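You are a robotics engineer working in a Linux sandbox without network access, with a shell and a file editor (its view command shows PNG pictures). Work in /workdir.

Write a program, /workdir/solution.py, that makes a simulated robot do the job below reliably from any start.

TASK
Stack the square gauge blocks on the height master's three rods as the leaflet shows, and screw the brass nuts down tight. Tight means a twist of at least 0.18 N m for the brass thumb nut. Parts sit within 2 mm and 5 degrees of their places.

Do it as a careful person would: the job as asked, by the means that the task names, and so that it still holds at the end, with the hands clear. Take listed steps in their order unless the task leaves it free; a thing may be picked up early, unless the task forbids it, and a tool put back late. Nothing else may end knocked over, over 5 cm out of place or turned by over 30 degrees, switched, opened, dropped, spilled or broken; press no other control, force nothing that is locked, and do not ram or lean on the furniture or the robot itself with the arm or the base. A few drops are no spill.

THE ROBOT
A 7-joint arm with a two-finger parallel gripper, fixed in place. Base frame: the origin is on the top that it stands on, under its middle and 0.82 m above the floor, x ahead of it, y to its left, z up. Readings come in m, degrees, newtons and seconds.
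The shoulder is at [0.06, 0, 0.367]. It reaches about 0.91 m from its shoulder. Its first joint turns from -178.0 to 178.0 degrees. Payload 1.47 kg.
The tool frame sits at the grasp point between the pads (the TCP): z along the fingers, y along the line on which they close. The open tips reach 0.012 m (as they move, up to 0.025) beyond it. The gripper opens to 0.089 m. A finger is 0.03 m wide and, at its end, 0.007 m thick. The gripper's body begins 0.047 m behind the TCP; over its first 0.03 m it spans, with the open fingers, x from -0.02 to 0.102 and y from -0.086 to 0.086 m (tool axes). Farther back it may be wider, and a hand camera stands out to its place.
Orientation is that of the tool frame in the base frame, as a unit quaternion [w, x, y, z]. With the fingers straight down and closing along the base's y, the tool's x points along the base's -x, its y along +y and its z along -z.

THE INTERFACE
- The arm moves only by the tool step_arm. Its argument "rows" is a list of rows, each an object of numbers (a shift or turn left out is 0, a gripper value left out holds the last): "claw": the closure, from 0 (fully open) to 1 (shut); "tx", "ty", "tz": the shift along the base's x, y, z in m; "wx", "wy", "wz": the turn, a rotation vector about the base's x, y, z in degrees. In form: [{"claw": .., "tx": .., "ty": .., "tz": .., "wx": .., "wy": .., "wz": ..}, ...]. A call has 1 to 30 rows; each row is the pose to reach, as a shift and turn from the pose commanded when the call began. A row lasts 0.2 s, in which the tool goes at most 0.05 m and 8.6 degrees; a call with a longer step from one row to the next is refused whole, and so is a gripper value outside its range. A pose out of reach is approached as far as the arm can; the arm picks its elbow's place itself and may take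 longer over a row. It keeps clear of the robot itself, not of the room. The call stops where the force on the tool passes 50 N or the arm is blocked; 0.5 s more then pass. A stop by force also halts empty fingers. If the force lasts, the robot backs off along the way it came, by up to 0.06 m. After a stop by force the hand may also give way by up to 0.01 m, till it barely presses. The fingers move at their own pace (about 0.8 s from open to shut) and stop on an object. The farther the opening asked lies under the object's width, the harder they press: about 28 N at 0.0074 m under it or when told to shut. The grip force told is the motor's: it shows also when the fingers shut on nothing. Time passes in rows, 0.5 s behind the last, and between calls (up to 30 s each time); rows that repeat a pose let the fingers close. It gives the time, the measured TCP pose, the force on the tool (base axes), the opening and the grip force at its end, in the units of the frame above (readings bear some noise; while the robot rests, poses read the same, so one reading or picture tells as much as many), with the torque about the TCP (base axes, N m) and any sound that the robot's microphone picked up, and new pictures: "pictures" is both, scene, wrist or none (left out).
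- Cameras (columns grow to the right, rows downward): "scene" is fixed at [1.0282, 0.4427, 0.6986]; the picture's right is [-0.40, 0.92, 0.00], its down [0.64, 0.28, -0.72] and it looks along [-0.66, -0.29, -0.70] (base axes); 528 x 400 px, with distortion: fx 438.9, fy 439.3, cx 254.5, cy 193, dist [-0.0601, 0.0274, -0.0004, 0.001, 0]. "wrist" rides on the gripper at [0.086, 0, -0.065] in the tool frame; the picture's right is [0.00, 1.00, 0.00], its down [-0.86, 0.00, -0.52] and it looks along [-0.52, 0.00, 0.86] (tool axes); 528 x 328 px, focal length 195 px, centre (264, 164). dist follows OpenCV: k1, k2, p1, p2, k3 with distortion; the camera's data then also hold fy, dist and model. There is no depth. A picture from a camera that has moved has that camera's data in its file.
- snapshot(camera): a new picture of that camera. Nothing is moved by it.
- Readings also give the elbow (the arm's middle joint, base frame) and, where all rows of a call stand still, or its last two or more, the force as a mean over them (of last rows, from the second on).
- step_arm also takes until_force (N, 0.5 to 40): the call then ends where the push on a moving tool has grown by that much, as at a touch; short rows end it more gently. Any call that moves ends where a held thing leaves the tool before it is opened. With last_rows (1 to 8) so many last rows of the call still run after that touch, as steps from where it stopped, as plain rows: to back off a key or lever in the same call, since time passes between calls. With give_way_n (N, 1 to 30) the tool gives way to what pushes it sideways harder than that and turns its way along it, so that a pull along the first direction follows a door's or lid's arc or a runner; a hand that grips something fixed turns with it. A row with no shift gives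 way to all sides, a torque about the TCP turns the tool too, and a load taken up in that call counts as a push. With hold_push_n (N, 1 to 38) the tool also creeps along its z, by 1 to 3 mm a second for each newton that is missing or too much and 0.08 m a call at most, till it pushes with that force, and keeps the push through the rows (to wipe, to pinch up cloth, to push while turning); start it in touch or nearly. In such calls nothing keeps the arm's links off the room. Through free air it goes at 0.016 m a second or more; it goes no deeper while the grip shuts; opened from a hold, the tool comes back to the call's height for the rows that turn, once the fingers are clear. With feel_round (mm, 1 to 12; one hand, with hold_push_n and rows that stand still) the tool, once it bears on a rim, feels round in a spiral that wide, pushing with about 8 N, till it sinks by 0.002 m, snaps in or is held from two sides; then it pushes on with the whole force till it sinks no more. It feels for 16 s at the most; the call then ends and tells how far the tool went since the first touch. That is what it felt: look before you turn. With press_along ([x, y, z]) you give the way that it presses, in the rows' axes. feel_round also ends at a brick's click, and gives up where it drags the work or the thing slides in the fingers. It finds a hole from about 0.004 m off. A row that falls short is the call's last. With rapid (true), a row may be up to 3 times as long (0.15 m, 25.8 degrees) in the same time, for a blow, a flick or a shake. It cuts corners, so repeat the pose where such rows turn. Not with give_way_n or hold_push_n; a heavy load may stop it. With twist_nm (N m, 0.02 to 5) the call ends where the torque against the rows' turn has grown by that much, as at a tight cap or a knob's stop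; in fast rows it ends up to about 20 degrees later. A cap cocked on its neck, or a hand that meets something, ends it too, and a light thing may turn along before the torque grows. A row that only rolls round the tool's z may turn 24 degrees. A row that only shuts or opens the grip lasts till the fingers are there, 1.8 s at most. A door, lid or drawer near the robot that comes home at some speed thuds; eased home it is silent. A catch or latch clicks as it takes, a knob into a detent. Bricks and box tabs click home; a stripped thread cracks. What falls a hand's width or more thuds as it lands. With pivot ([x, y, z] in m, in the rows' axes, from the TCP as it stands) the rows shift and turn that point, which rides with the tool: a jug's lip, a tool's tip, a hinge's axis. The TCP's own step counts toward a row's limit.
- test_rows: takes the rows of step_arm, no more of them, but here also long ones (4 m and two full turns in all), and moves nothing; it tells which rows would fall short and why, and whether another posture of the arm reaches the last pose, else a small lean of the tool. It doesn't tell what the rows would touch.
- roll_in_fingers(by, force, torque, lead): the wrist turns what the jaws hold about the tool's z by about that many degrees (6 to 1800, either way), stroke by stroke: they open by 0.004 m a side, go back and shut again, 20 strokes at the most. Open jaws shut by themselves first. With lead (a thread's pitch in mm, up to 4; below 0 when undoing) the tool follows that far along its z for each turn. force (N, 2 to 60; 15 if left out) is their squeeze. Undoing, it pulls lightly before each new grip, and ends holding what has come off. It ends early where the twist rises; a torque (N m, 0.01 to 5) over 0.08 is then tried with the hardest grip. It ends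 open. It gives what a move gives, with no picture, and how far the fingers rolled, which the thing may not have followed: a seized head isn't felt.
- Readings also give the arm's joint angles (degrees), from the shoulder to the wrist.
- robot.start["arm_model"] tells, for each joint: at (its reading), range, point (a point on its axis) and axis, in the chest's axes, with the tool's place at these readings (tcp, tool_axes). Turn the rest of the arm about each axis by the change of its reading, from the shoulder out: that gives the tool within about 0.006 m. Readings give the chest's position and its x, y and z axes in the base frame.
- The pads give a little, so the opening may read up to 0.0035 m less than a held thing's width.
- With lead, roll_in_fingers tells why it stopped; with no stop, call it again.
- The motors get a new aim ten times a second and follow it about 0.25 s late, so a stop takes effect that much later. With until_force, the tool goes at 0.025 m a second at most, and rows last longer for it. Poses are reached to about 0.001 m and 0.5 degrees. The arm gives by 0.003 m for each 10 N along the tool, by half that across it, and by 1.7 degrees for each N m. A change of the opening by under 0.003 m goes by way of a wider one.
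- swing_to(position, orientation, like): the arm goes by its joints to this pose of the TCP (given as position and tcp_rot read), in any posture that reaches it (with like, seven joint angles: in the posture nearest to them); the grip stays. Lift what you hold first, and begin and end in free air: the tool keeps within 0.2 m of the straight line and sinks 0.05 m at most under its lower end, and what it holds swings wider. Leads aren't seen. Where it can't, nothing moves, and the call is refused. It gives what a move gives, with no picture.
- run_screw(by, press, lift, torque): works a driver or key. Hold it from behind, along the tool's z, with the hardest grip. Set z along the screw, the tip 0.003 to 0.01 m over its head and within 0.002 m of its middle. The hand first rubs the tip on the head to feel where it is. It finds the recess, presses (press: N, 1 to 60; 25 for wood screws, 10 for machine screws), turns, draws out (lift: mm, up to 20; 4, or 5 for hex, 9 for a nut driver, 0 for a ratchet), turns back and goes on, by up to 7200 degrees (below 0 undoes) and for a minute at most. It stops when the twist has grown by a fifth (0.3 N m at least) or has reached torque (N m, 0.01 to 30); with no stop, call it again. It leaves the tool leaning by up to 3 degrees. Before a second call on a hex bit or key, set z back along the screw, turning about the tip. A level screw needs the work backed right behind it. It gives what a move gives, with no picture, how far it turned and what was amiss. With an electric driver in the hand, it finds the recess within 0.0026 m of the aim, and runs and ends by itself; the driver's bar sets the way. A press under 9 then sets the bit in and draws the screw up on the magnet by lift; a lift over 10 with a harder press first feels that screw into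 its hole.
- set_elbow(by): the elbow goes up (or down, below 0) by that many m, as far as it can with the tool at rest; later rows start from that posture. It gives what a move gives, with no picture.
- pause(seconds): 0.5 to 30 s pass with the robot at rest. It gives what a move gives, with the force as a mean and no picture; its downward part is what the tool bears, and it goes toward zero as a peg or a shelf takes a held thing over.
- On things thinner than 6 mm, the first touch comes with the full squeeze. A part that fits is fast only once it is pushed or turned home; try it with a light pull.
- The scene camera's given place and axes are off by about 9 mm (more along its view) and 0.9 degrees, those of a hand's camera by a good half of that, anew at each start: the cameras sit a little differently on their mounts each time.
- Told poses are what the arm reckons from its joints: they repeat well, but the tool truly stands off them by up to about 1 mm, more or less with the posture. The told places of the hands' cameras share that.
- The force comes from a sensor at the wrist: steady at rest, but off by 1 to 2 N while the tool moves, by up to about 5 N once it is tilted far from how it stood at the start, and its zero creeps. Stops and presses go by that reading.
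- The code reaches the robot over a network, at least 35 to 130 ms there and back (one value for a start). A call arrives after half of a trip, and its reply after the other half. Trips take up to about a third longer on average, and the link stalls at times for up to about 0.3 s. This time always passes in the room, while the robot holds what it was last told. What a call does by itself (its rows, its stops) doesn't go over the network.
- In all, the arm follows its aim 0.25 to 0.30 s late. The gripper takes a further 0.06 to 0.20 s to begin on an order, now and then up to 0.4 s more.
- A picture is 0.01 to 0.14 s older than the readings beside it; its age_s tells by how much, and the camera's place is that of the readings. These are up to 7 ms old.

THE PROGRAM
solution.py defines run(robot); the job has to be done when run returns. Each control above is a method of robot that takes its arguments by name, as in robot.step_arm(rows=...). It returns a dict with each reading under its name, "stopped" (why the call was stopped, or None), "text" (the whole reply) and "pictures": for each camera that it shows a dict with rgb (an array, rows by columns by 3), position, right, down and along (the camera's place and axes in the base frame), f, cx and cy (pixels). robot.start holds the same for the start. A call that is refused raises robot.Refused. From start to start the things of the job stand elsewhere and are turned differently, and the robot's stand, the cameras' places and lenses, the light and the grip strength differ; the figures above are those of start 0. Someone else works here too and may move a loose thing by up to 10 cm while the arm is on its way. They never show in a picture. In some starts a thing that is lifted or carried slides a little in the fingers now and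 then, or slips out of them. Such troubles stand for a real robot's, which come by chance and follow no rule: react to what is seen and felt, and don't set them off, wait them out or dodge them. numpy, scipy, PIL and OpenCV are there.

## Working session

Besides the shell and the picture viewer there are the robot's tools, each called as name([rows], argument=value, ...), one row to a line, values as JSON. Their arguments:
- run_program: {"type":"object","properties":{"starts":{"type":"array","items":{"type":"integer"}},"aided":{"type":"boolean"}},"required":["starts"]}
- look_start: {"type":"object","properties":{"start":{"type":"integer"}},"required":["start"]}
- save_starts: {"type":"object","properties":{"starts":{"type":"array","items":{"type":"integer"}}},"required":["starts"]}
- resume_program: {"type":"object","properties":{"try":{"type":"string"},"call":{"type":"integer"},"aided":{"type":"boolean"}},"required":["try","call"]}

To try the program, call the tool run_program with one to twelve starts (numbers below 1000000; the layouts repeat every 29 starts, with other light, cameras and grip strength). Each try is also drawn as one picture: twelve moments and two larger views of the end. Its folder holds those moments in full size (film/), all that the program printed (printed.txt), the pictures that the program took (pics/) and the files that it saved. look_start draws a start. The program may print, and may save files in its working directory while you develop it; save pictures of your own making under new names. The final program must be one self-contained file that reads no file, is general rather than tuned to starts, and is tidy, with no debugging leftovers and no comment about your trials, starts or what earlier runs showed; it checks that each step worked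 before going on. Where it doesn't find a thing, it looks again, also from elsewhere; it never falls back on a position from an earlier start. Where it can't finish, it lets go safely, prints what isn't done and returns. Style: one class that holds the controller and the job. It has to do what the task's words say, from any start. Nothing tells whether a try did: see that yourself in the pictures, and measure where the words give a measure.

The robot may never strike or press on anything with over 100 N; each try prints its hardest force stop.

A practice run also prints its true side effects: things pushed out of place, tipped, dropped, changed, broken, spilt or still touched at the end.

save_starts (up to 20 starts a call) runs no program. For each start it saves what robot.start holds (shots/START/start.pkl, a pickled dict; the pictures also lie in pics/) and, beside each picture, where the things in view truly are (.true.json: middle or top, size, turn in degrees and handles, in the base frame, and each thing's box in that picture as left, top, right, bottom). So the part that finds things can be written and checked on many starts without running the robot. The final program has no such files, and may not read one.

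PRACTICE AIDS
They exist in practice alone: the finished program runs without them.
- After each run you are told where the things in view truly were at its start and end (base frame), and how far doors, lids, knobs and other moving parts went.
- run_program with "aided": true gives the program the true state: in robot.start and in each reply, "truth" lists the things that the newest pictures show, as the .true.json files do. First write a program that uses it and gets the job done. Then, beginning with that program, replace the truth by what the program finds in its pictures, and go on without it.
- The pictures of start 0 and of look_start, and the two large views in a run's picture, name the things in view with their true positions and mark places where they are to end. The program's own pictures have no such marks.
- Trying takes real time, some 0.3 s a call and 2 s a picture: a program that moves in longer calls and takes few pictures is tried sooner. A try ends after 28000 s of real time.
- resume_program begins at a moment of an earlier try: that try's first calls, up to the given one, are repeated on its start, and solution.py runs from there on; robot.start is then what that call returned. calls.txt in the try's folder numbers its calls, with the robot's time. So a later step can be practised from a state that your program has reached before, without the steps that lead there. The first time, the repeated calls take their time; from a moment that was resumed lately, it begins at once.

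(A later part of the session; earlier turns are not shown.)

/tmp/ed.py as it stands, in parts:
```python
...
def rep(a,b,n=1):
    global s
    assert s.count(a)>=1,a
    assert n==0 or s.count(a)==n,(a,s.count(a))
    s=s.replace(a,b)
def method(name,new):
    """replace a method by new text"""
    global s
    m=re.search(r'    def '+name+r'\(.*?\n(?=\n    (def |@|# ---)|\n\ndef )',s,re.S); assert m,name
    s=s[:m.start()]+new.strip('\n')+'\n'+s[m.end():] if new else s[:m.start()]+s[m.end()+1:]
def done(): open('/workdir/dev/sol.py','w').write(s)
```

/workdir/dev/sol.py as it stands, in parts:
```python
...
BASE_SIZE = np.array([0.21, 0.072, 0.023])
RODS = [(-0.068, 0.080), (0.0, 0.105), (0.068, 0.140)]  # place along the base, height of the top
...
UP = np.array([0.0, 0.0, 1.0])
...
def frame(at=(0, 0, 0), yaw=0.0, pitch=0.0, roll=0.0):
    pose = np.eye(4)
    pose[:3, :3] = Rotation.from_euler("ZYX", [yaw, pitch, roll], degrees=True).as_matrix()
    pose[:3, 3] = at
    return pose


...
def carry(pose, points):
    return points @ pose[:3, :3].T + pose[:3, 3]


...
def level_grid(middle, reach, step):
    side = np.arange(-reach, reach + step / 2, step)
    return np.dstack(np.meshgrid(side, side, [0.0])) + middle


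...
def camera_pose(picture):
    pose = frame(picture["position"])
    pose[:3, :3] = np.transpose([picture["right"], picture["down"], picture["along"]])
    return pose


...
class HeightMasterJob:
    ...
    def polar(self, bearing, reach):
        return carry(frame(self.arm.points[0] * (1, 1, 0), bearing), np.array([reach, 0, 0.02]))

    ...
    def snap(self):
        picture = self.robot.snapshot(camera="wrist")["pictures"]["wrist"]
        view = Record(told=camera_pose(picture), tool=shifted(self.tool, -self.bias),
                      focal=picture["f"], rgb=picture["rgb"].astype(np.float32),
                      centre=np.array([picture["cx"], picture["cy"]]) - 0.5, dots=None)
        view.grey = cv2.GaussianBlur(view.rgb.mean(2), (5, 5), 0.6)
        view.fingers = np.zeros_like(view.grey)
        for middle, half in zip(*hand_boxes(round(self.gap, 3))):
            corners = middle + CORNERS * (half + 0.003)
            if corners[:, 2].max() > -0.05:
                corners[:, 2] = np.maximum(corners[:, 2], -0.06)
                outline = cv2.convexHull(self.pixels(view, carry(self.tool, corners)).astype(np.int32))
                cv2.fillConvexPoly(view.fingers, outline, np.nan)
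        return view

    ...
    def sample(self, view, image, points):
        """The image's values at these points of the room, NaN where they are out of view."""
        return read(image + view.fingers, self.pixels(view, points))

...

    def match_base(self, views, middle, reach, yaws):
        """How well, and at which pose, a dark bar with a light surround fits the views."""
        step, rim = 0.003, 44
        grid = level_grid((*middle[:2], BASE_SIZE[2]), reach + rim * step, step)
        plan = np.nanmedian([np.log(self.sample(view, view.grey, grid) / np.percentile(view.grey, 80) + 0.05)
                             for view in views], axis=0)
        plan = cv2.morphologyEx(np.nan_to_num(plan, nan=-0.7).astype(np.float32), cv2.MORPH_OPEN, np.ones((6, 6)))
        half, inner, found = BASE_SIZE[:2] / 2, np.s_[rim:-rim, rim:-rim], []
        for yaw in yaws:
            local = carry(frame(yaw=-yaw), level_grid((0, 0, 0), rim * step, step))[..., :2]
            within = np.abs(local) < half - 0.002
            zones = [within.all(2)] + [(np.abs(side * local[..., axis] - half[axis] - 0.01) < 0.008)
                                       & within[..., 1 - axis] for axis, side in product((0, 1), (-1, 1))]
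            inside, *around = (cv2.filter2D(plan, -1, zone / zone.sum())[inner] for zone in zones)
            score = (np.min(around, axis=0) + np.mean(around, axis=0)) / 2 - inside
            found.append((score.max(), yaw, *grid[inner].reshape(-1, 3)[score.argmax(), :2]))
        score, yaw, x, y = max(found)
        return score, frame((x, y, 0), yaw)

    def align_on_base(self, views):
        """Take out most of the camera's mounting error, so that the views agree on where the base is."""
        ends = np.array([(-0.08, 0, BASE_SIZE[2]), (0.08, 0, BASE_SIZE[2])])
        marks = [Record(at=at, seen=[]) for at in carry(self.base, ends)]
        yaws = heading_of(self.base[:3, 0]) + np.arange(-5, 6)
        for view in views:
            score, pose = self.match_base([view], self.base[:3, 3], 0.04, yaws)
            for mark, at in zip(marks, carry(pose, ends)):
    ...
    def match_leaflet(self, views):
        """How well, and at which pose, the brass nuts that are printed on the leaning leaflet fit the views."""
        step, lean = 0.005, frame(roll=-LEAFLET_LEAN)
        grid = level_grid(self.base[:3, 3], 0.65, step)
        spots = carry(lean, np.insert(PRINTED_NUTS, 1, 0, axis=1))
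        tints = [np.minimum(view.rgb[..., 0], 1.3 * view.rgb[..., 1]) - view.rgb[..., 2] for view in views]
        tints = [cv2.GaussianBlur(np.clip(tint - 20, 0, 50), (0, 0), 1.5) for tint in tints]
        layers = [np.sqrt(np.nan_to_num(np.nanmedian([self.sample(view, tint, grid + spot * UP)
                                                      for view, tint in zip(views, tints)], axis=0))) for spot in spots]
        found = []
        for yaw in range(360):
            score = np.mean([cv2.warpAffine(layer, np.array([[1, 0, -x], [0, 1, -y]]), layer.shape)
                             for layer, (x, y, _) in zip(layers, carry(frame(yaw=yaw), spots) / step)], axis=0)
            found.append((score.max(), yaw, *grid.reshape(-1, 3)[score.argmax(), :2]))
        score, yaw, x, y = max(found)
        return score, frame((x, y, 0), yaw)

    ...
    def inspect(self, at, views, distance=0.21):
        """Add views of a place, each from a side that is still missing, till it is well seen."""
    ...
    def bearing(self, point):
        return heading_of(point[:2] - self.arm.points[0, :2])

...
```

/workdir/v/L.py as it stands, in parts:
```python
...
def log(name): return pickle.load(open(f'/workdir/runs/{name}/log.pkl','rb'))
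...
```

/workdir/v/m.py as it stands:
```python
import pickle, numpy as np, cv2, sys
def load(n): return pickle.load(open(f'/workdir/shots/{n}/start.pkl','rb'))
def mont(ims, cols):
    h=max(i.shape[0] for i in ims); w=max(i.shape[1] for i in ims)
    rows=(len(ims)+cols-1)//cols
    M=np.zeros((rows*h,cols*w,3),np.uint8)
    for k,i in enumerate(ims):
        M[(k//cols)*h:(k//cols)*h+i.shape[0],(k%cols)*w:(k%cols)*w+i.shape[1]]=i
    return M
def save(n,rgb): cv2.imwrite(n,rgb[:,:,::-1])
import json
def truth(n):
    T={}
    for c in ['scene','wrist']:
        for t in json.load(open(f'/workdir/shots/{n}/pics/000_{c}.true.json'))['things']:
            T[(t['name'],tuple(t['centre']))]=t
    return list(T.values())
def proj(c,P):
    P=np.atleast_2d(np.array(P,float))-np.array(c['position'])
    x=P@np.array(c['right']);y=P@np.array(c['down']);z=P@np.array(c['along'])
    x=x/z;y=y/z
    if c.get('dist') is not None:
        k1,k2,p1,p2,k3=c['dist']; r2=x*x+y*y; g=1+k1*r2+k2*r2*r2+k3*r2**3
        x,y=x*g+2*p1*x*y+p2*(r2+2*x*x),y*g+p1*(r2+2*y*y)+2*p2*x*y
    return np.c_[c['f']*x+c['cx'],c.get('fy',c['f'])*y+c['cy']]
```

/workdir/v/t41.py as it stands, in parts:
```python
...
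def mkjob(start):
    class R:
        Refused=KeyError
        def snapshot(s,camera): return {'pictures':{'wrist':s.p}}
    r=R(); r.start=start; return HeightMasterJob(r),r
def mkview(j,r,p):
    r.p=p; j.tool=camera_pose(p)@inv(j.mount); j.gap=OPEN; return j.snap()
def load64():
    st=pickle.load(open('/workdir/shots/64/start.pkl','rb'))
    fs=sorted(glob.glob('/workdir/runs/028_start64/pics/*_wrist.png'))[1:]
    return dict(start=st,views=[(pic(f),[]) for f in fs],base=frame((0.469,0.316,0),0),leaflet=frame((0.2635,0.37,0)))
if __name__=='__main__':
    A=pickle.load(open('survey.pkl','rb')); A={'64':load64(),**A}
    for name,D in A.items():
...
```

```bash
cd /workdir/runs/028_start62; cat printed.txt; wc -l calls.txt; tail -75 calls.txt | tr '\n' ';'; ls pics | tail; cd ../028_start57; cat printed.txt; cat calls.txt | tr '\n' ';'; ls pics | grep png | tr '\n' ' '
```

```text
Stopped: the brass nut for rod 3 does not come down on its stack
Not done: brass nut for rod 1, brass nut for rod 2, brass nut for rod 3
463 calls.txt
389 634.9 s step_arm;390 640.9 s swing_to;391 641.1 s snapshot;392 643.4 s step_arm;393 644.3 s step_arm;394 645.1 s step_arm;395 646.4 s step_arm;396 649.3 s step_arm;397 650.5 s step_arm;398 653.5 s step_arm;399 654.4 s step_arm;400 655.6 s step_arm;401 658.5 s step_arm;402 660.1 s step_arm;403 663.2 s step_arm;404 664.1 s step_arm;405 665.3 s step_arm;406 668.2 s step_arm;407 669.5 s step_arm;408 672.3 s step_arm;409 673.1 s step_arm;410 674.4 s step_arm;411 677.3 s step_arm;412 678.5 s step_arm;413 681.4 s step_arm;414 682.4 s step_arm;415 683.7 s step_arm;416 686.7 s step_arm;417 687.8 s step_arm;418 690.7 s step_arm;419 691.5 s step_arm;420 692.8 s step_arm;421 695.6 s step_arm;422 697.3 s step_arm;423 700.2 s step_arm;424 701.1 s step_arm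;425 702.4 s step_arm;426 705.6 s step_arm;427 707.3 s step_arm;428 710.2 s step_arm;429 711.0 s step_arm;430 712.3 s step_arm;431 715.2 s step_arm;432 716.9 s step_arm;433 719.9 s step_arm;434 720.7 s step_arm;435 722.0 s step_arm;436 724.9 s step_arm;437 726.1 s step_arm;438 729.2 s step_arm;439 730.0 s step_arm;440 731.3 s step_arm;441 734.1 s step_arm;442 735.7 s step_arm;443 738.6 s step_arm;444 739.5 s step_arm;445 740.8 s step_arm;446 743.6 s step_arm;447 744.9 s step_arm;448 747.8 s step_arm;449 748.6 s step_arm;450 749.9 s step_arm;451 752.8 s step_arm;452 754.5 s step_arm;453 757.3 s step_arm;454 758.2 s step_arm;455 759.5 s step_arm;456 762.3 s step_arm;457 763.4 s step_arm;458 766.4 s step_arm;459 767.3 s step_arm;460 768.5 s step_arm;461 771.4 s step_arm;462 772.5 s step_arm;463 776.9 s step_arm;417_wrist.json
417_wrist.png
420_wrist.json
420_wrist.png
424_wrist.json
424_wrist.png
428_wrist.json
428_wrist.png
438_wrist.json
438_wrist.png
Stopped: there is no way to take hold of the 20 mm steel block for rod 1
Not done: 20 mm steel block for rod 1, 30 mm steel block for rod 2, 50 mm steel block for rod 3, 15 mm ceramic block for rod 1, 25 mm ceramic block for rod 2, 35 mm ceramic block for rod 3, 10 mm carbide block for rod 1, 15 mm carbide block for rod 2, 20 mm carbide block for rod 3, brass nut for rod 1, brass nut for rod 2, brass nut for rod 3
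1 0.9 s step_arm;2 2.3 s swing_to;3 2.5 s snapshot;4 5.6 s swing_to;5 5.8 s snapshot;6 8.9 s swing_to;7 9.1 s snapshot;8 12.1 s swing_to;9 12.2 s snapshot;10 14.3 s swing_to;11 14.5 s snapshot;12 18.8 s swing_to;13 19.0 s snapshot;14 23.4 s swing_to;15 23.5 s snapshot;16 25.8 s swing_to;17 26.0 s snapshot;18 27.7 s swing_to;19 27.8 s snapshot;20 30.1 s swing_to;21 30.2 s snapshot;22 32.5 s swing_to;23 32.7 s snapshot;24 34.6 s swing_to;25 34.7 s snapshot;26 41.0 s swing_to;27 41.2 s snapshot;28 42.6 s swing_to;29 42.7 s snapshot;30 44.8 s swing_to;31 44.9 s snapshot;32 48.3 s swing_to;33 49.6 s step_arm;34 49.7 s snapshot;35 53.4 s step_arm;36 54.8 s step_arm;37 57.2 s swing_to;38 58.3 s step_arm;39 58.5 s snapshot;40 59.4 s step_arm;41 62.9 s step_arm;42 64.2 s step_arm;43 64.4 s snapshot;44 65.9 s step_arm;45 67.2 s swing_to;46 69.0 s step_arm;47 70.2 s swing_to;48 70.4 s snapshot;49 72.3 s swing_to;50 72.5 s snapshot;51 75.5 s swing_to;52 75.6 s snapshot;53 77.2 s swing_to;54 77.4 s snapshot;55 79.2 s swing_to;56 79.4 s snapshot;57 82.8 s swing_to;58 83.0 s snapshot;59 85.0 s swing_to;60 85.1 s snapshot;61 91.3 s swing_to;62 91.4 s snapshot;63 102.3 s step_arm;000_scene.png 000_wrist.png 003_wrist.png 006_wrist.png 008_wrist.png 011_wrist.png 013_wrist.png 016_wrist.png 018_wrist.png 021_wrist.png 023_wrist.png 025_wrist.png 028_wrist.png 030_wrist.png 033_wrist.png 035_wrist.png 037_wrist.png 041_wrist.png 047_wrist.png 053_wrist.png 059_wrist.png 061_wrist.png 064_wrist.png 066_wrist.png 068_wrist.png 071_wrist.png 073_wrist.png 076_wrist.png 
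```

View /workdir/runs/028_start57/film.png

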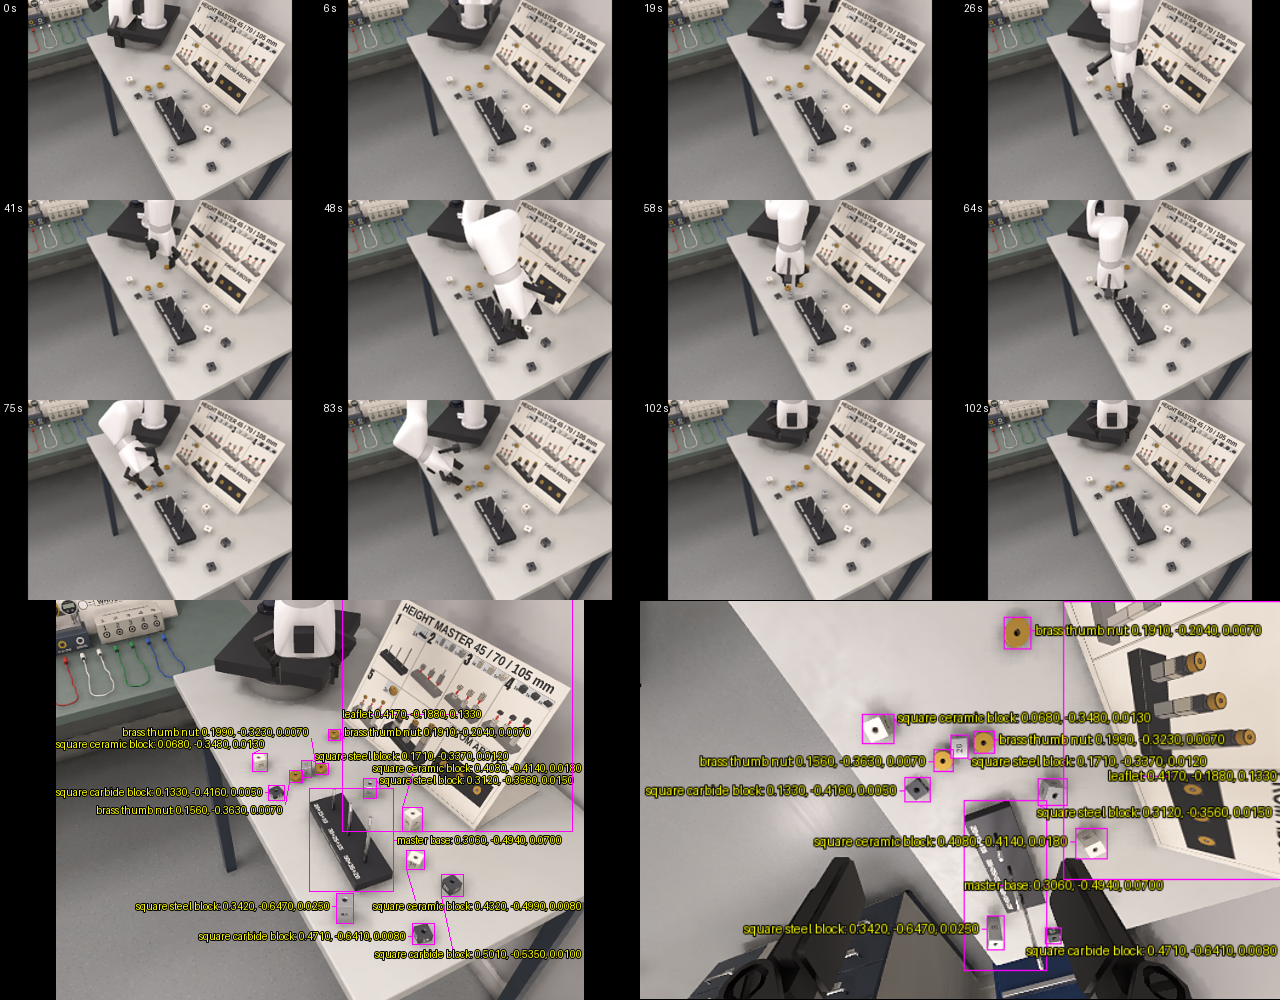

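```bash
cd /workdir/v; cat > t42.py <<'E'
from L import *
import glob
for d in sorted(glob.glob('/workdir/runs/024*/log.pkl')):
    name=d.split('/')[-2]; D=log(name)
    for part in (9,10,11):
        E=[e for e in D['log'] if e['call']=='step_arm' and e['part']==part and 'run_down' in e['stack'] and 'twist_nm' in e['kw']]
        if not E: continue
        print(name,part,'F%.0f'%E[0]['reply']['finger_force'],'stroke',round(E[0]['kw']['rows'][-1]['wz']),' '.join(f"{e['reply']['moment'][2]:.3f}{'S' if e['reply']['stopped'] else ''}" for e in E))
E
python t42.py
```

```text
024_start13 9 F28 stroke -260 0.040 0.050 0.040 0.000 0.040 0.010 0.040 0.000 0.080S
024_start13 10 F28 stroke -260 0.040 0.040 0.020 0.020 0.040 -0.010 0.040 0.000 -0.020S
024_start13 11 F28 stroke -260 0.030 0.030 0.040 0.040 0.020 0.050 0.050 0.040 -0.030S
024_start15 9 F26 stroke -260 0.010 0.010 0.020 -0.020 -0.020 0.020 0.020 0.010 -0.060S
024_start15 10 F26 stroke -260 0.010 0.010 0.010 0.020 0.010 0.010 0.010 0.020 -0.060S
024_start15 11 F26 stroke -260 0.020 0.020 -0.020 0.020 -0.010 0.020 0.020 0.020 -0.100S
024_start18 9 F28 stroke -260 0.030 0.040 0.000 0.030 0.020 0.020 0.010 0.020 -0.040S
024_start18 10 F28 stroke -260 0.040 0.050 0.040 0.040 0.040 0.000 0.050 0.030 -0.020S
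024_start18 11 F28 stroke -260 0.020 0.050 0.030 0.010 0.040 0.030 0.050 0.050 -0.040S
024_start29 9 F27 stroke -260 0.000 -0.030 0.000 0.000 -0.030 0.010 0.020 0.020 -0.120S
024_start29 10 F26 stroke -260 0.010 0.010 0.000 0.000 -0.020 0.000 -0.030 -0.020 -0.030S
024_start29 11 F27 stroke -260 -0.010 0.020 0.000 0.000 0.000 -0.030 -0.020 0.000 -0.100S
024_start31 9 F28 stroke -260 0.000 0.030 0.030 -0.010 0.030 -0.010 -0.020 -0.020 -0.030S
024_start31 10 F28 stroke -260 -0.020 0.010 0.040 0.010 -0.020 -0.020 0.000 0.000 -0.040S
024_start31 11 F28 stroke -260 0.040 -0.010 0.040 0.050 0.020 0.020 0.030 0.010 -0.050S
024_start32 9 F28 stroke -260 -0.030 -0.010 0.020 0.020 -0.030 -0.010 -0.020 -0.010 -0.080S
024_start32 10 F28 stroke -260 0.030 -0.030 0.020 0.020 0.020 0.010 0.010 0.000 -0.090S
024_start32 11 F28 stroke -260 -0.010 0.020 0.010 0.020 0.010 -0.020 -0.010 -0.020 -0.060S
024_start34 9 F25 stroke -260 -0.010 0.010 0.010 0.010 -0.020 0.000 0.010 0.000 -0.060S
024_start34 10 F25 stroke -260 0.010 0.010 0.020 0.010 0.000 -0.030 0.010 0.000 -0.070S
024_start34 11 F25 stroke -260 0.000 -0.030 -0.020 0.010 0.010 -0.010 -0.030 -0.040 -0.130S
024_start37 9 F28 stroke -260 0.000 0.030 -0.010S 0.030 0.030 0.030 -0.030 -0.010 -0.080S
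024_start37 10 F28 stroke -260 0.030 0.000 0.030 0.030 0.030 0.030 -0.020 0.030 -0.080S
024_start37 11 F28 stroke -260 -0.010 0.010 0.030 -0.010 -0.020 0.030 -0.020 -0.020 -0.040S
024_start38 9 F20 stroke -260 0.010 0.010 0.020 0.000 -0.030 0.020 0.030 0.000 -0.060S
024_start38 10 F19 stroke -260 0.000 0.020 0.020 0.020 -0.030 0.010 -0.030 0.010 0.020S
024_start38 11 F19 stroke -260 0.020 0.020 0.020 0.000 0.000 0.020 0.010 0.020 -0.010S
024_start39 9 F28 stroke -260 0.040 0.040 0.000 0.040 0.030 0.030 -0.010 0.030 -0.060S
024_start39 10 F28 stroke -260 0.010 0.020 -0.010 0.010 0.010 0.040 0.000 0.030 -0.020S
024_start39 11 F28 stroke -260 0.030 0.040 0.010 0.020 -0.020S 0.040 -0.010 0.040 0.030 -0.020S
024_start40 9 F25 stroke -260 0.040 -0.020 -0.010 0.030 -0.010 -0.030 0.030 0.020 0.030S
024_start40 10 F24 stroke -260 0.020 0.020 0.040 0.020 0.000 -0.020 0.030 -0.020 -0.090S
024_start40 11 F25 stroke -260 0.020 0.030 0.030 0.020 0.030 0.020 0.040 0.040 -0.080S
024_start7 9 F28 stroke -260 0.030 0.030S 0.000 0.020 0.010 0.030 -0.010 0.030 -0.060S
024_start7 10 F28 stroke -260 0.010 0.020 0.010 0.020 0.030 0.010 -0.020 0.010 -0.070S
024_start7 11 F28 stroke -260 0.010 0.030 0.020 0.020 0.020 0.010 -0.020 0.010 -0.080S
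```

```bash
cd /workdir/v; cat t18.py; cat t7.py | head -40; cat ../dev/ed.py
```

```text
from t7 import *
rng=np.random.default_rng(0)
for n in map(int,sys.argv[1:]):
    j,lf=setup(n); j.table=Delaunay(np.vstack([carry(j.base,CORNERS*BASE_SIZE/2),*[p.pose[:3,3] for p in j.parts if p.pose is not None]])[:,:2])
    s=f'{n:2d} '; t0=time.process_time()
    for p in j.parts:
        if p.pose is not None:
            p.pose=frame((*p.pose[:2,3]+rng.uniform(-.012,.012,2),p.size[0]/2),rng.uniform(0,360),-90); j.map_room(); t1=time.process_time(); o=''
            for k in range(4):
                if standing(p) and j.plan_onto_rod(p): o+='R'; break
                pl=j.plan_onto_table(p)
                if not pl: o+='NONE'; break
                o+=f'{tilt(pl.pick.pose):.0f}>{tilt(pl.place.pose):.0f},'; p.pose=pl.place.pose@inv(pl.place.grip); j.map_room()
            s+=f'{o}({time.process_time()-t1:.0f}s) '
        p.pose=j.rod_pose(p.rod,p.seat+p.size[2]/2); j.map_room()
    print(s,flush=True)
import sys; sys.path.insert(0,'/workdir/dev')
from m import *
from sol import *
import time; warnings.simplefilter('ignore')
np.set_printoptions(precision=3,suppress=True,linewidth=220)
def setup(n):
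    class R: start=load(n); Refused=KeyError
    j=HeightMasterJob(R()); T=truth(n)
    b=[t for t in T if t['name']=='master base'][0]; j.base=frame((*b['centre'][:2],0),b['yaw'])
    lf=[t for t in T if 'leaflet' in t['name']]
    j.leaflet=frame((*lf[0]['centre'][:2],0),lf[0]['yaw'])@frame((0,-.098,0)) if lf else frame((3,3,0))
    used=[]
    for p in j.parts:
        c=[t for t in T if p.kind in t['name'] and abs(t['size'][2]-p.size[2])<.001 and t not in used]
        if c: used.append(c[0]); p.pose=frame((*c[0]['centre'][:2],p.size[2]/2),c[0]['yaw'])
    j.table=1; j.map_room()
    return j,bool(lf)
def tilt(p): return np.degrees(np.arctan2(p[2,0],-p[2,2])*0+np.arcsin(p[2,0]))
if __name__=='__main__':
  for n in map(int,sys.argv[1:]):
    j,lf=setup(n); s=f'{n:2d} {"L" if lf else "-"} '; t0=time.process_time(); worst=0
    for p in j.parts:
        if p.pose is not None:
            t1=time.process_time(); pl=j.plan_onto_rod(p); worst=max(worst,time.process_time()-t1)
            s+= f'{tilt(pl.pick.pose):2.0f}/{pl.cost:3.1f} ' if pl else 'NONE!! '
        else: s+='  ?    '
        p.pose=j.rod_pose(p.rod,p.seat+p.size[2]/2); j.map_room()
    print(s,f'{time.process_time()-t0:.0f}s {worst:.0f}s',flush=True)
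import re
s=open('/workdir/dev/sol.py').read()
def rep(a,b,n=1):
    global s
    assert s.count(a)>=1,a
    assert n==0 or s.count(a)==n,(a,s.count(a))
    s=s.replace(a,b)
def method(name,new):
    """replace a method by new text"""
    global s
    m=re.search(r'    def '+name+r'\(.*?\n(?=\n    (def |@|# ---)|\n\ndef )',s,re.S); assert m,name
    s=s[:m.start()]+new.strip('\n')+'\n'+s[m.end():] if new else s[:m.start()]+s[m.end()+1:]
def done(): open('/workdir/dev/sol.py','w').write(s)
```

```bash
cd /workdir/dev; cp sol.py sol_v4.py; cat > /tmp/p50.py <<'E'
from ed import *
rep('''        view.fingers = np.zeros_like(view.grey)
''','''        red, green, blue = view.rgb.transpose(2, 0, 1)
        view.brass = cv2.GaussianBlur(np.clip(np.minimum(red, 1.3 * green) - blue - 20, 0, 50), (0, 0), 1.5)
        view.fingers = np.zeros_like(view.grey)
''')
rep('''        tints = [np.minimum(view.rgb[..., 0], 1.3 * view.rgb[..., 1]) - view.rgb[..., 2] for view in views]
        tints = [cv2.GaussianBlur(np.clip(tint - 20, 0, 50), (0, 0), 1.5) for tint in tints]
        layers = [np.sqrt(np.nan_to_num(np.nanmedian([self.sample(view, tint, grid + spot * UP)
                                                      for view, tint in zip(views, tints)], axis=0))) for spot in spots]
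''','''        layers = [np.sqrt(np.nan_to_num(np.nanmedian([self.sample(view, view.brass, grid + spot * UP)
                                                      for view in views], axis=0))) for spot in spots]
''')
rep('''        """How well, and at which pose, a dark bar with a light surround fits the views."""''',
'''        """How well, and at which pose, a dark bar with a light surround fits the views.

        Brass counts as very light, which rules out the dark panel that is printed on the leaflet.
        """''')
rep('''        plan = np.nanmedian([np.log(self.sample(view, view.grey, grid) / np.percentile(view.grey, 80) + 0.05)
                             for view in views], axis=0)
''','''        lights = [view.grey / np.percentile(view.grey, 80) + 0.05 + view.brass / 4 for view in views]
        plan = np.nanmedian([np.log(self.sample(view, light, grid)) for view, light in zip(views, lights)], axis=0)
''')
done()
E
PYTHONPATH=. python /tmp/p50.py; cd ../v; cat > t43.py <<'E'
from t41 import *
import sol,inspect,re
src=inspect.getsource(HeightMasterJob.match_base)
import textwrap
src=textwrap.dedent(src).replace("found.append((score.max()","score=np.where(norm(grid[inner][...,:2]-TRUE,axis=2)<0.07,-9,score); found.append((score.max()").replace('def match_base','def false_base')
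exec(src,sol.__dict__)
A=pickle.load(open('survey.pkl','rb')); A={'64':load64(),**A}
for name,D in A.items():
    if name[:3] in('022','023') and name[9:] in '3 7 8 4 6 12 16 19 13 15 18'.split() and name[:3]=='022': continue
    j,r=mkjob(D['start']); V=[mkview(j,r,p) for p,_ in D['views'][:3]]
    scene = camera_pose(D['start']["pictures"]["scene"])
    aim = j.bearing(scene[:3, 3] - scene[:3, 2] * scene[2, 3] / scene[2, 2])
    mid=j.polar(aim,0.43); sol.TRUE=D['base'][:2,3]
    s,p=j.match_base(V,mid,0.3,range(0,180,4))
    s2,p2=sol.false_base(j,V,mid,0.3,range(0,180,4))
    print(name,round(s,2),'err',(1000*(p-D['base'])[:2,3]).round(),'off aim',round(j.bearing(p[:3,3])-aim),round(norm((p[:3,3]-mid)[:2]),2),'false',round(s2,2),carry(inv(D['leaflet']),p2[:3,3])[:2])
E
python t43.py
```

```text
64 0.77 err [9. 7.] off aim 3 0.1 false 0.55 [0.071  0.1722]
014_start0 0.8 err [-0.  6.] off aim -3 0.03 false 0.37 [-0.022   0.0321]
014_start3 0.65 err [-3.  9.] off aim -7 0.06 false 0.4 [0.1631 0.0605]
015_start1 0.68 err [0. 7.] off aim -5 0.1 false 0.56 [0.1628 0.0548]
015_start10 0.56 err [-6.  6.] off aim -11 0.08 false 0.48 [-0.3125  0.1188]
015_start11 0.72 err [8. 9.] off aim -4 0.08 false 0.38 [ 0.1527 -0.1575]
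015_start2 0.84 err [1. 3.] off aim 10 0.08 false 0.45 [0.0198 0.0467]
015_start4 0.74 err [-5.  6.] off aim 3 0.03 false 0.36 [0.1122 0.0523]
015_start5 0.8 err [4. 8.] off aim 3 0.05 false 0.46 [0.0223 0.0554]
015_start6 0.81 err [3. 6.] off aim 5 0.1 false 0.4 [-0.0222  0.0587]
015_start7 0.84 err [1. 5.] off aim 6 0.05 false 0.39 [0.0192 0.0468]
015_start8 2.05 err [10.  7.] off aim 3 0.08 false 1.11 [0.1348 0.0607]
015_start9 0.77 err [-2.  3.] off aim -3 0.08 false 0.57 [-0.0593  0.0443]
023_start12 0.75 err [1. 6.] off aim 2 0.02 false 0.42 [0.2028 0.0704]
023_start13 0.75 err [2. 7.] off aim 4 0.07 false 0.34 [0.1289 0.054 ]
023_start14 0.74 err [-6. 11.] off aim -7 0.07 false 0.44 [0.15   0.0611]
023_start15 0.61 err [-4.  6.] off aim -17 0.13 false 0.32 [-0.043  -0.1599]
023_start16 0.64 err [ 5. 11.] off aim -12 0.1 false 0.45 [0.1602 0.0491]
023_start17 0.85 err [5. 9.] off aim 7 0.08 false 0.39 [0.0156 0.0531]
023_start18 0.78 err [-1.  8.] off aim 0 0.05 false 0.52 [0.1599 0.0623]
023_start19 0.64 err [-10.  -0.] off aim -18 0.15 false 0.37 [-0.3602  0.0827]
023_start20 0.73 err [ 5. 12.] off aim -5 0.05 false 0.39 [0.1165 0.0617]
023_start4 0.74 err [-5.  6.] off aim 3 0.03 false 0.35 [0.1122 0.0524]
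023_start6 0.81 err [4. 6.] off aim 5 0.1 false 0.4 [-0.0222  0.0586]
023_start7 0.85 err [1. 5.] off aim 6 0.05 false 0.41 [0.0172 0.049 ]
024_start13 0.75 err [3. 7.] off aim 4 0.07 false 0.34 [0.1265 0.0503]
024_start15 0.61 err [-4.  5.] off aim -17 0.13 false 0.32 [-0.043  -0.1599]
024_start18 0.78 err [-1. 11.] off aim 0 0.05 false 0.51 [0.1609 0.0597]
024_start29 0.76 err [-1.  9.] off aim -8 0.06 false 0.51 [0.1186 0.0644]
024_start31 0.83 err [3. 7.] off aim 7 0.06 false 0.42 [0.1607 0.0694]
024_start32 0.68 err [-2.  5.] off aim -7 0.06 false 0.37 [0.1637 0.0522]
024_start34 0.84 err [3. 6.] off aim 4 0.06 false 0.42 [0.0251 0.059 ]
024_start37 0.79 err [7. 4.] off aim 6 0.09 false 0.41 [0.0114 0.0525]
024_start38 0.7 err [-2.  4.] off aim -8 0.09 false 0.37 [-0.1927  0.1855]
024_start39 0.54 err [-6.  5.] off aim -14 0.1 false 0.41 [-0.3187  0.1124]
024_start40 0.7 err [ 9. 12.] off aim -5 0.08 false 0.46 [0.0991 0.0621]
024_start7 0.84 err [1. 5.] off aim 6 0.05 false 0.39 [0.0192 0.0467]
```

```bash
cd /workdir/v; cat > t44.py <<'E'
from t41 import *
A=pickle.load(open('survey.pkl','rb'))
rows=[np.hstack([p['rgb'] for p,_ in A[n]['views'][:3]]) for n in ('024_start39','015_start8','024_start15','023_start19')]
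cv2.imwrite('a.png',np.vstack(rows)[...,::-1])
E
python t44.py
```

```text
(no output)
```

View /workdir/v/a.png

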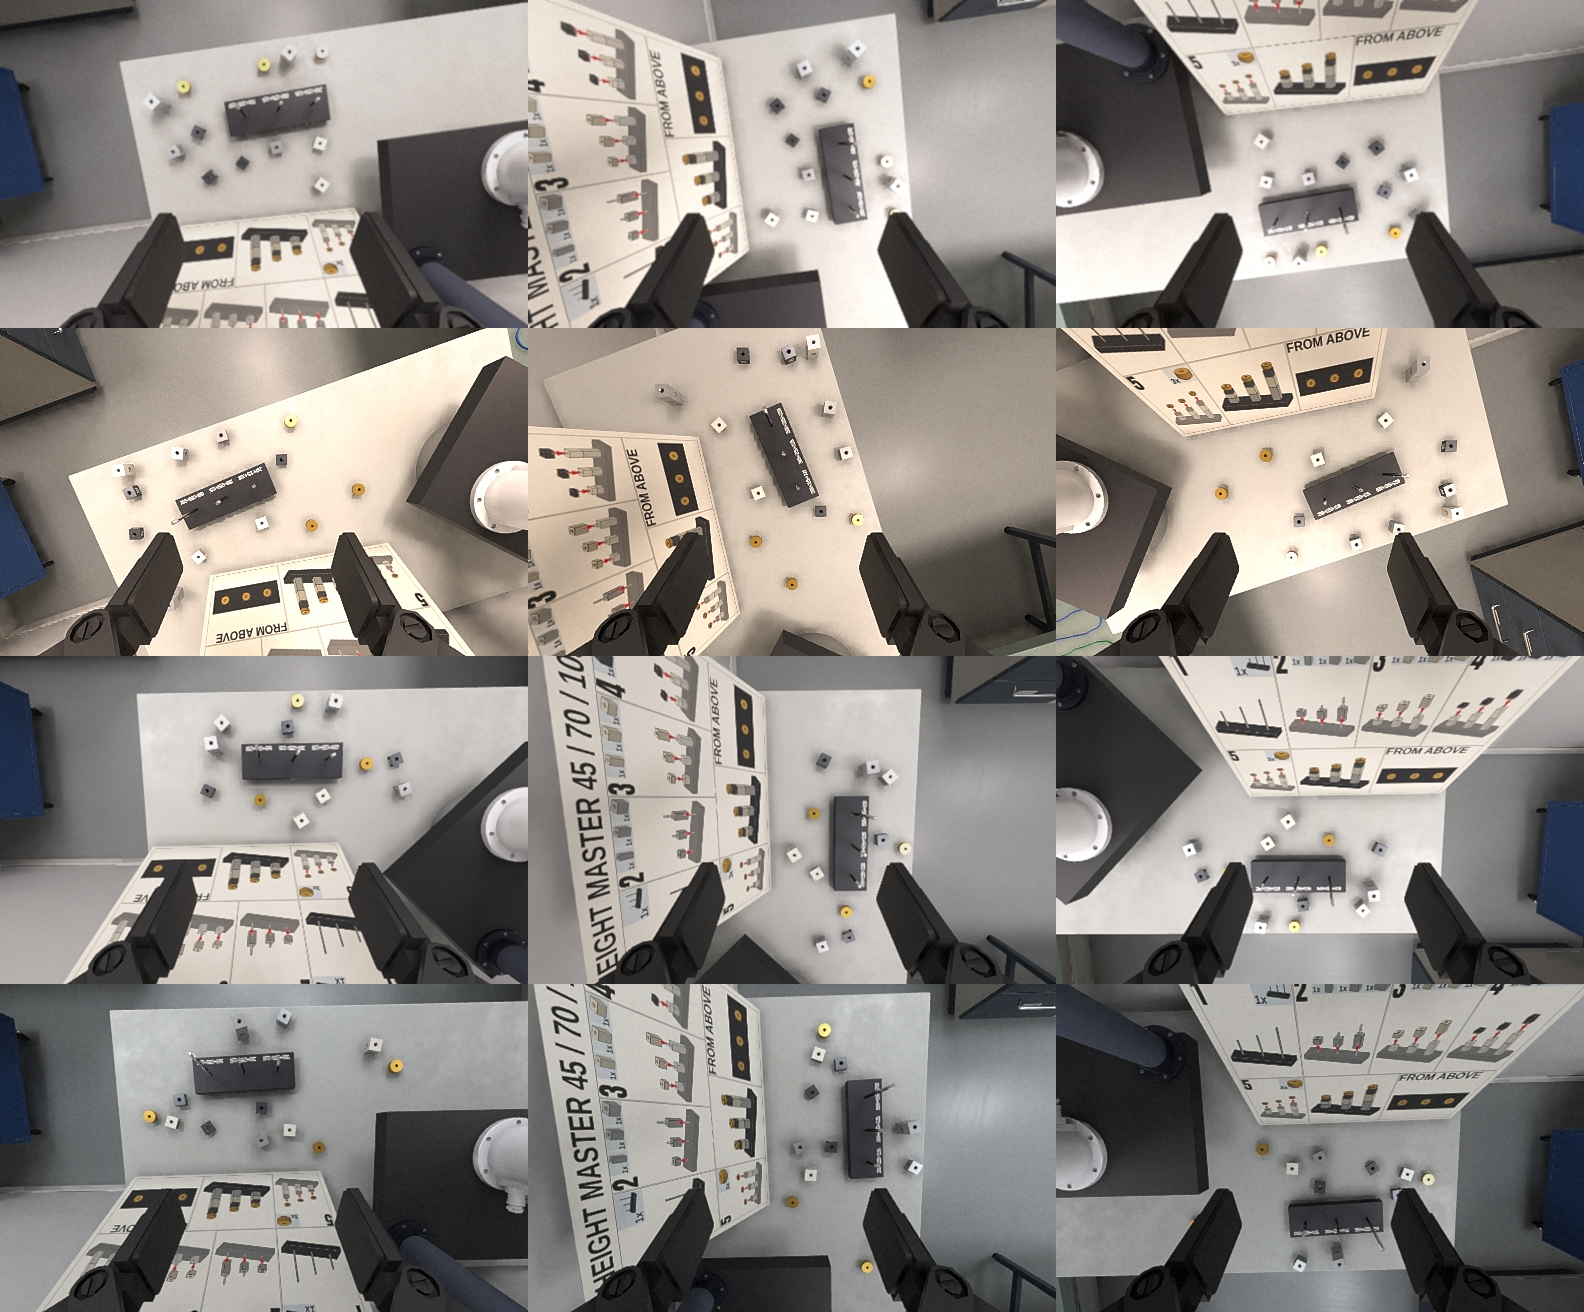

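```bash
cd /workdir/dev; cat > /tmp/p51.py <<'E'
from ed import *
rep('''        red, green, blue = view.rgb.transpose(2, 0, 1)
''','''        white = np.percentile(view.rgb, 80, axis=(0, 1))
        red, green, blue = (view.rgb * white.mean() / white).transpose(2, 0, 1)
''')
method('match_base','''
    def match_base(self, views, middle, reach, yaws):
        """How well, and at which pose, a bar that is dark from end to end and has a light surround fits the views.

        Brass counts as very light, which rules out the dark panel that is printed on the leaflet.
        """
        step, rim = 0.003, 44
        grid = level_grid((*middle[:2], BASE_SIZE[2]), reach + rim * step, step)
        lights = [view.grey / np.percentile(view.grey, 80) + 0.05 + view.brass / 4 for view in views]
        plan = np.nanmedian([np.log(self.sample(view, light, grid)) for view, light in zip(views, lights)], axis=0)
        plan = np.clip(np.nan_to_num(plan, nan=-0.7), -0.9, 0.2).astype(np.float32)
        plan = cv2.morphologyEx(plan, cv2.MORPH_OPEN, np.ones((6, 6)))
        half, inner, found = BASE_SIZE[:2] / 2, np.s_[rim:-rim, rim:-rim], []
        for yaw in yaws:
            local = carry(frame(yaw=-yaw), level_grid((0, 0, 0), rim * step, step))[..., :2]
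            within = np.abs(local) < half - 0.002
            thirds = [within.all(2) & (np.abs(local[..., 0] - along) < half[0] / 3) for along, _ in RODS]
            sides = [(np.abs(side * local[..., axis] - half[axis] - 0.01) < 0.008) & within[..., 1 - axis]
                     for axis, side in product((0, 1), (-1, 1))]
            inside, around = ([cv2.filter2D(plan, -1, zone / zone.sum())[inner] for zone in zones]
                              for zones in (thirds, sides))
            score = (np.min(around, 0) + np.mean(around, 0) - np.max(inside, 0) - np.mean(inside, 0)) / 2
            found.append((score.max(), yaw, *grid[inner].reshape(-1, 3)[score.argmax(), :2]))
        score, yaw, x, y = max(found)
        return score, frame((x, y, 0), yaw)
''')
done()
E
PYTHONPATH=. python /tmp/p51.py; cd ../v; python t43.py
```

```text
64 0.67 err [9. 7.] off aim 3 0.1 false 0.35 [0.059  0.1632]
014_start0 0.74 err [-0.  6.] off aim -3 0.03 false 0.2 [-0.0173  0.0283]
014_start3 0.62 err [-3.  9.] off aim -7 0.06 false 0.29 [0.1462 0.0648]
015_start1 0.6 err [3. 7.] off aim -5 0.1 false 0.35 [0.1452 0.062 ]
015_start10 0.49 err [-6.  6.] off aim -11 0.08 false 0.22 [0.0262 0.0496]
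015_start11 0.58 err [11.  9.] off aim -3 0.08 false 0.22 [0.0128 0.0538]
015_start2 0.72 err [1. 3.] off aim 10 0.08 false 0.32 [0.0228 0.0467]
015_start4 0.64 err [-5.  6.] off aim 3 0.03 false 0.22 [0.0846 0.0539]
015_start5 0.64 err [4. 8.] off aim 3 0.05 false 0.31 [0.0223 0.0554]
015_start6 0.71 err [3. 6.] off aim 5 0.1 false 0.3 [0.1629 0.0638]
015_start7 0.75 err [1. 5.] off aim 6 0.05 false 0.31 [0.0171 0.0532]
015_start8 0.72 err [10.  7.] off aim 3 0.08 false 0.29 [0.1342 0.0649]
015_start9 0.66 err [-2.  3.] off aim -3 0.08 false 0.26 [0.0216 0.0457]
023_start12 0.67 err [1. 6.] off aim 2 0.02 false 0.3 [0.1547 0.0699]
023_start13 0.63 err [2. 7.] off aim 4 0.07 false 0.24 [0.0835 0.036 ]
023_start14 0.62 err [-6. 11.] off aim -7 0.07 false 0.33 [0.1326 0.0687]
023_start15 0.57 err [-4.  6.] off aim -17 0.13 false 0.19 [-0.0668  0.0107]
023_start16 0.62 err [ 8. 14.] off aim -12 0.1 false 0.33 [0.1406 0.0537]
023_start17 0.68 err [2. 6.] off aim 7 0.09 false 0.27 [0.0113 0.0529]
023_start18 0.67 err [-1.  8.] off aim 0 0.05 false 0.35 [0.1431 0.0647]
023_start19 0.49 err [-10.  -0.] off aim -18 0.15 false 0.2 [0.0268 0.0377]
023_start20 0.65 err [ 5. 12.] off aim -5 0.05 false 0.28 [0.1165 0.0617]
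023_start4 0.64 err [-5.  6.] off aim 3 0.03 false 0.23 [0.0252 0.053 ]
023_start6 0.71 err [4. 6.] off aim 5 0.1 false 0.31 [0.1629 0.0637]
023_start7 0.75 err [1. 5.] off aim 6 0.05 false 0.31 [0.0172 0.0533]
024_start13 0.63 err [3. 7.] off aim 4 0.07 false 0.24 [0.084  0.0328]
024_start15 0.57 err [-4.  5.] off aim -17 0.13 false 0.19 [-0.0626  0.0106]
024_start18 0.67 err [-1.  8.] off aim 0 0.05 false 0.35 [0.1441 0.0624]
024_start29 0.71 err [-1.  9.] off aim -8 0.06 false 0.31 [0.0782 0.0431]
024_start31 0.71 err [3. 7.] off aim 7 0.06 false 0.3 [0.1576 0.0724]
024_start32 0.62 err [-2.  5.] off aim -7 0.06 false 0.27 [0.1531 0.0542]
024_start34 0.74 err [3. 6.] off aim 4 0.06 false 0.29 [0.0208 0.0589]
024_start37 0.71 err [4. 7.] off aim 6 0.08 false 0.32 [0.0132 0.0549]
024_start38 0.61 err [-2.  4.] off aim -8 0.09 false 0.22 [0.0263 0.0505]
024_start39 0.49 err [-6.  5.] off aim -14 0.1 false 0.23 [0.0228 0.0463]
024_start40 0.56 err [ 9. 12.] off aim -5 0.08 false 0.32 [0.1329 0.0644]
024_start7 0.75 err [1. 5.] off aim 6 0.05 false 0.31 [0.0171 0.0531]
```

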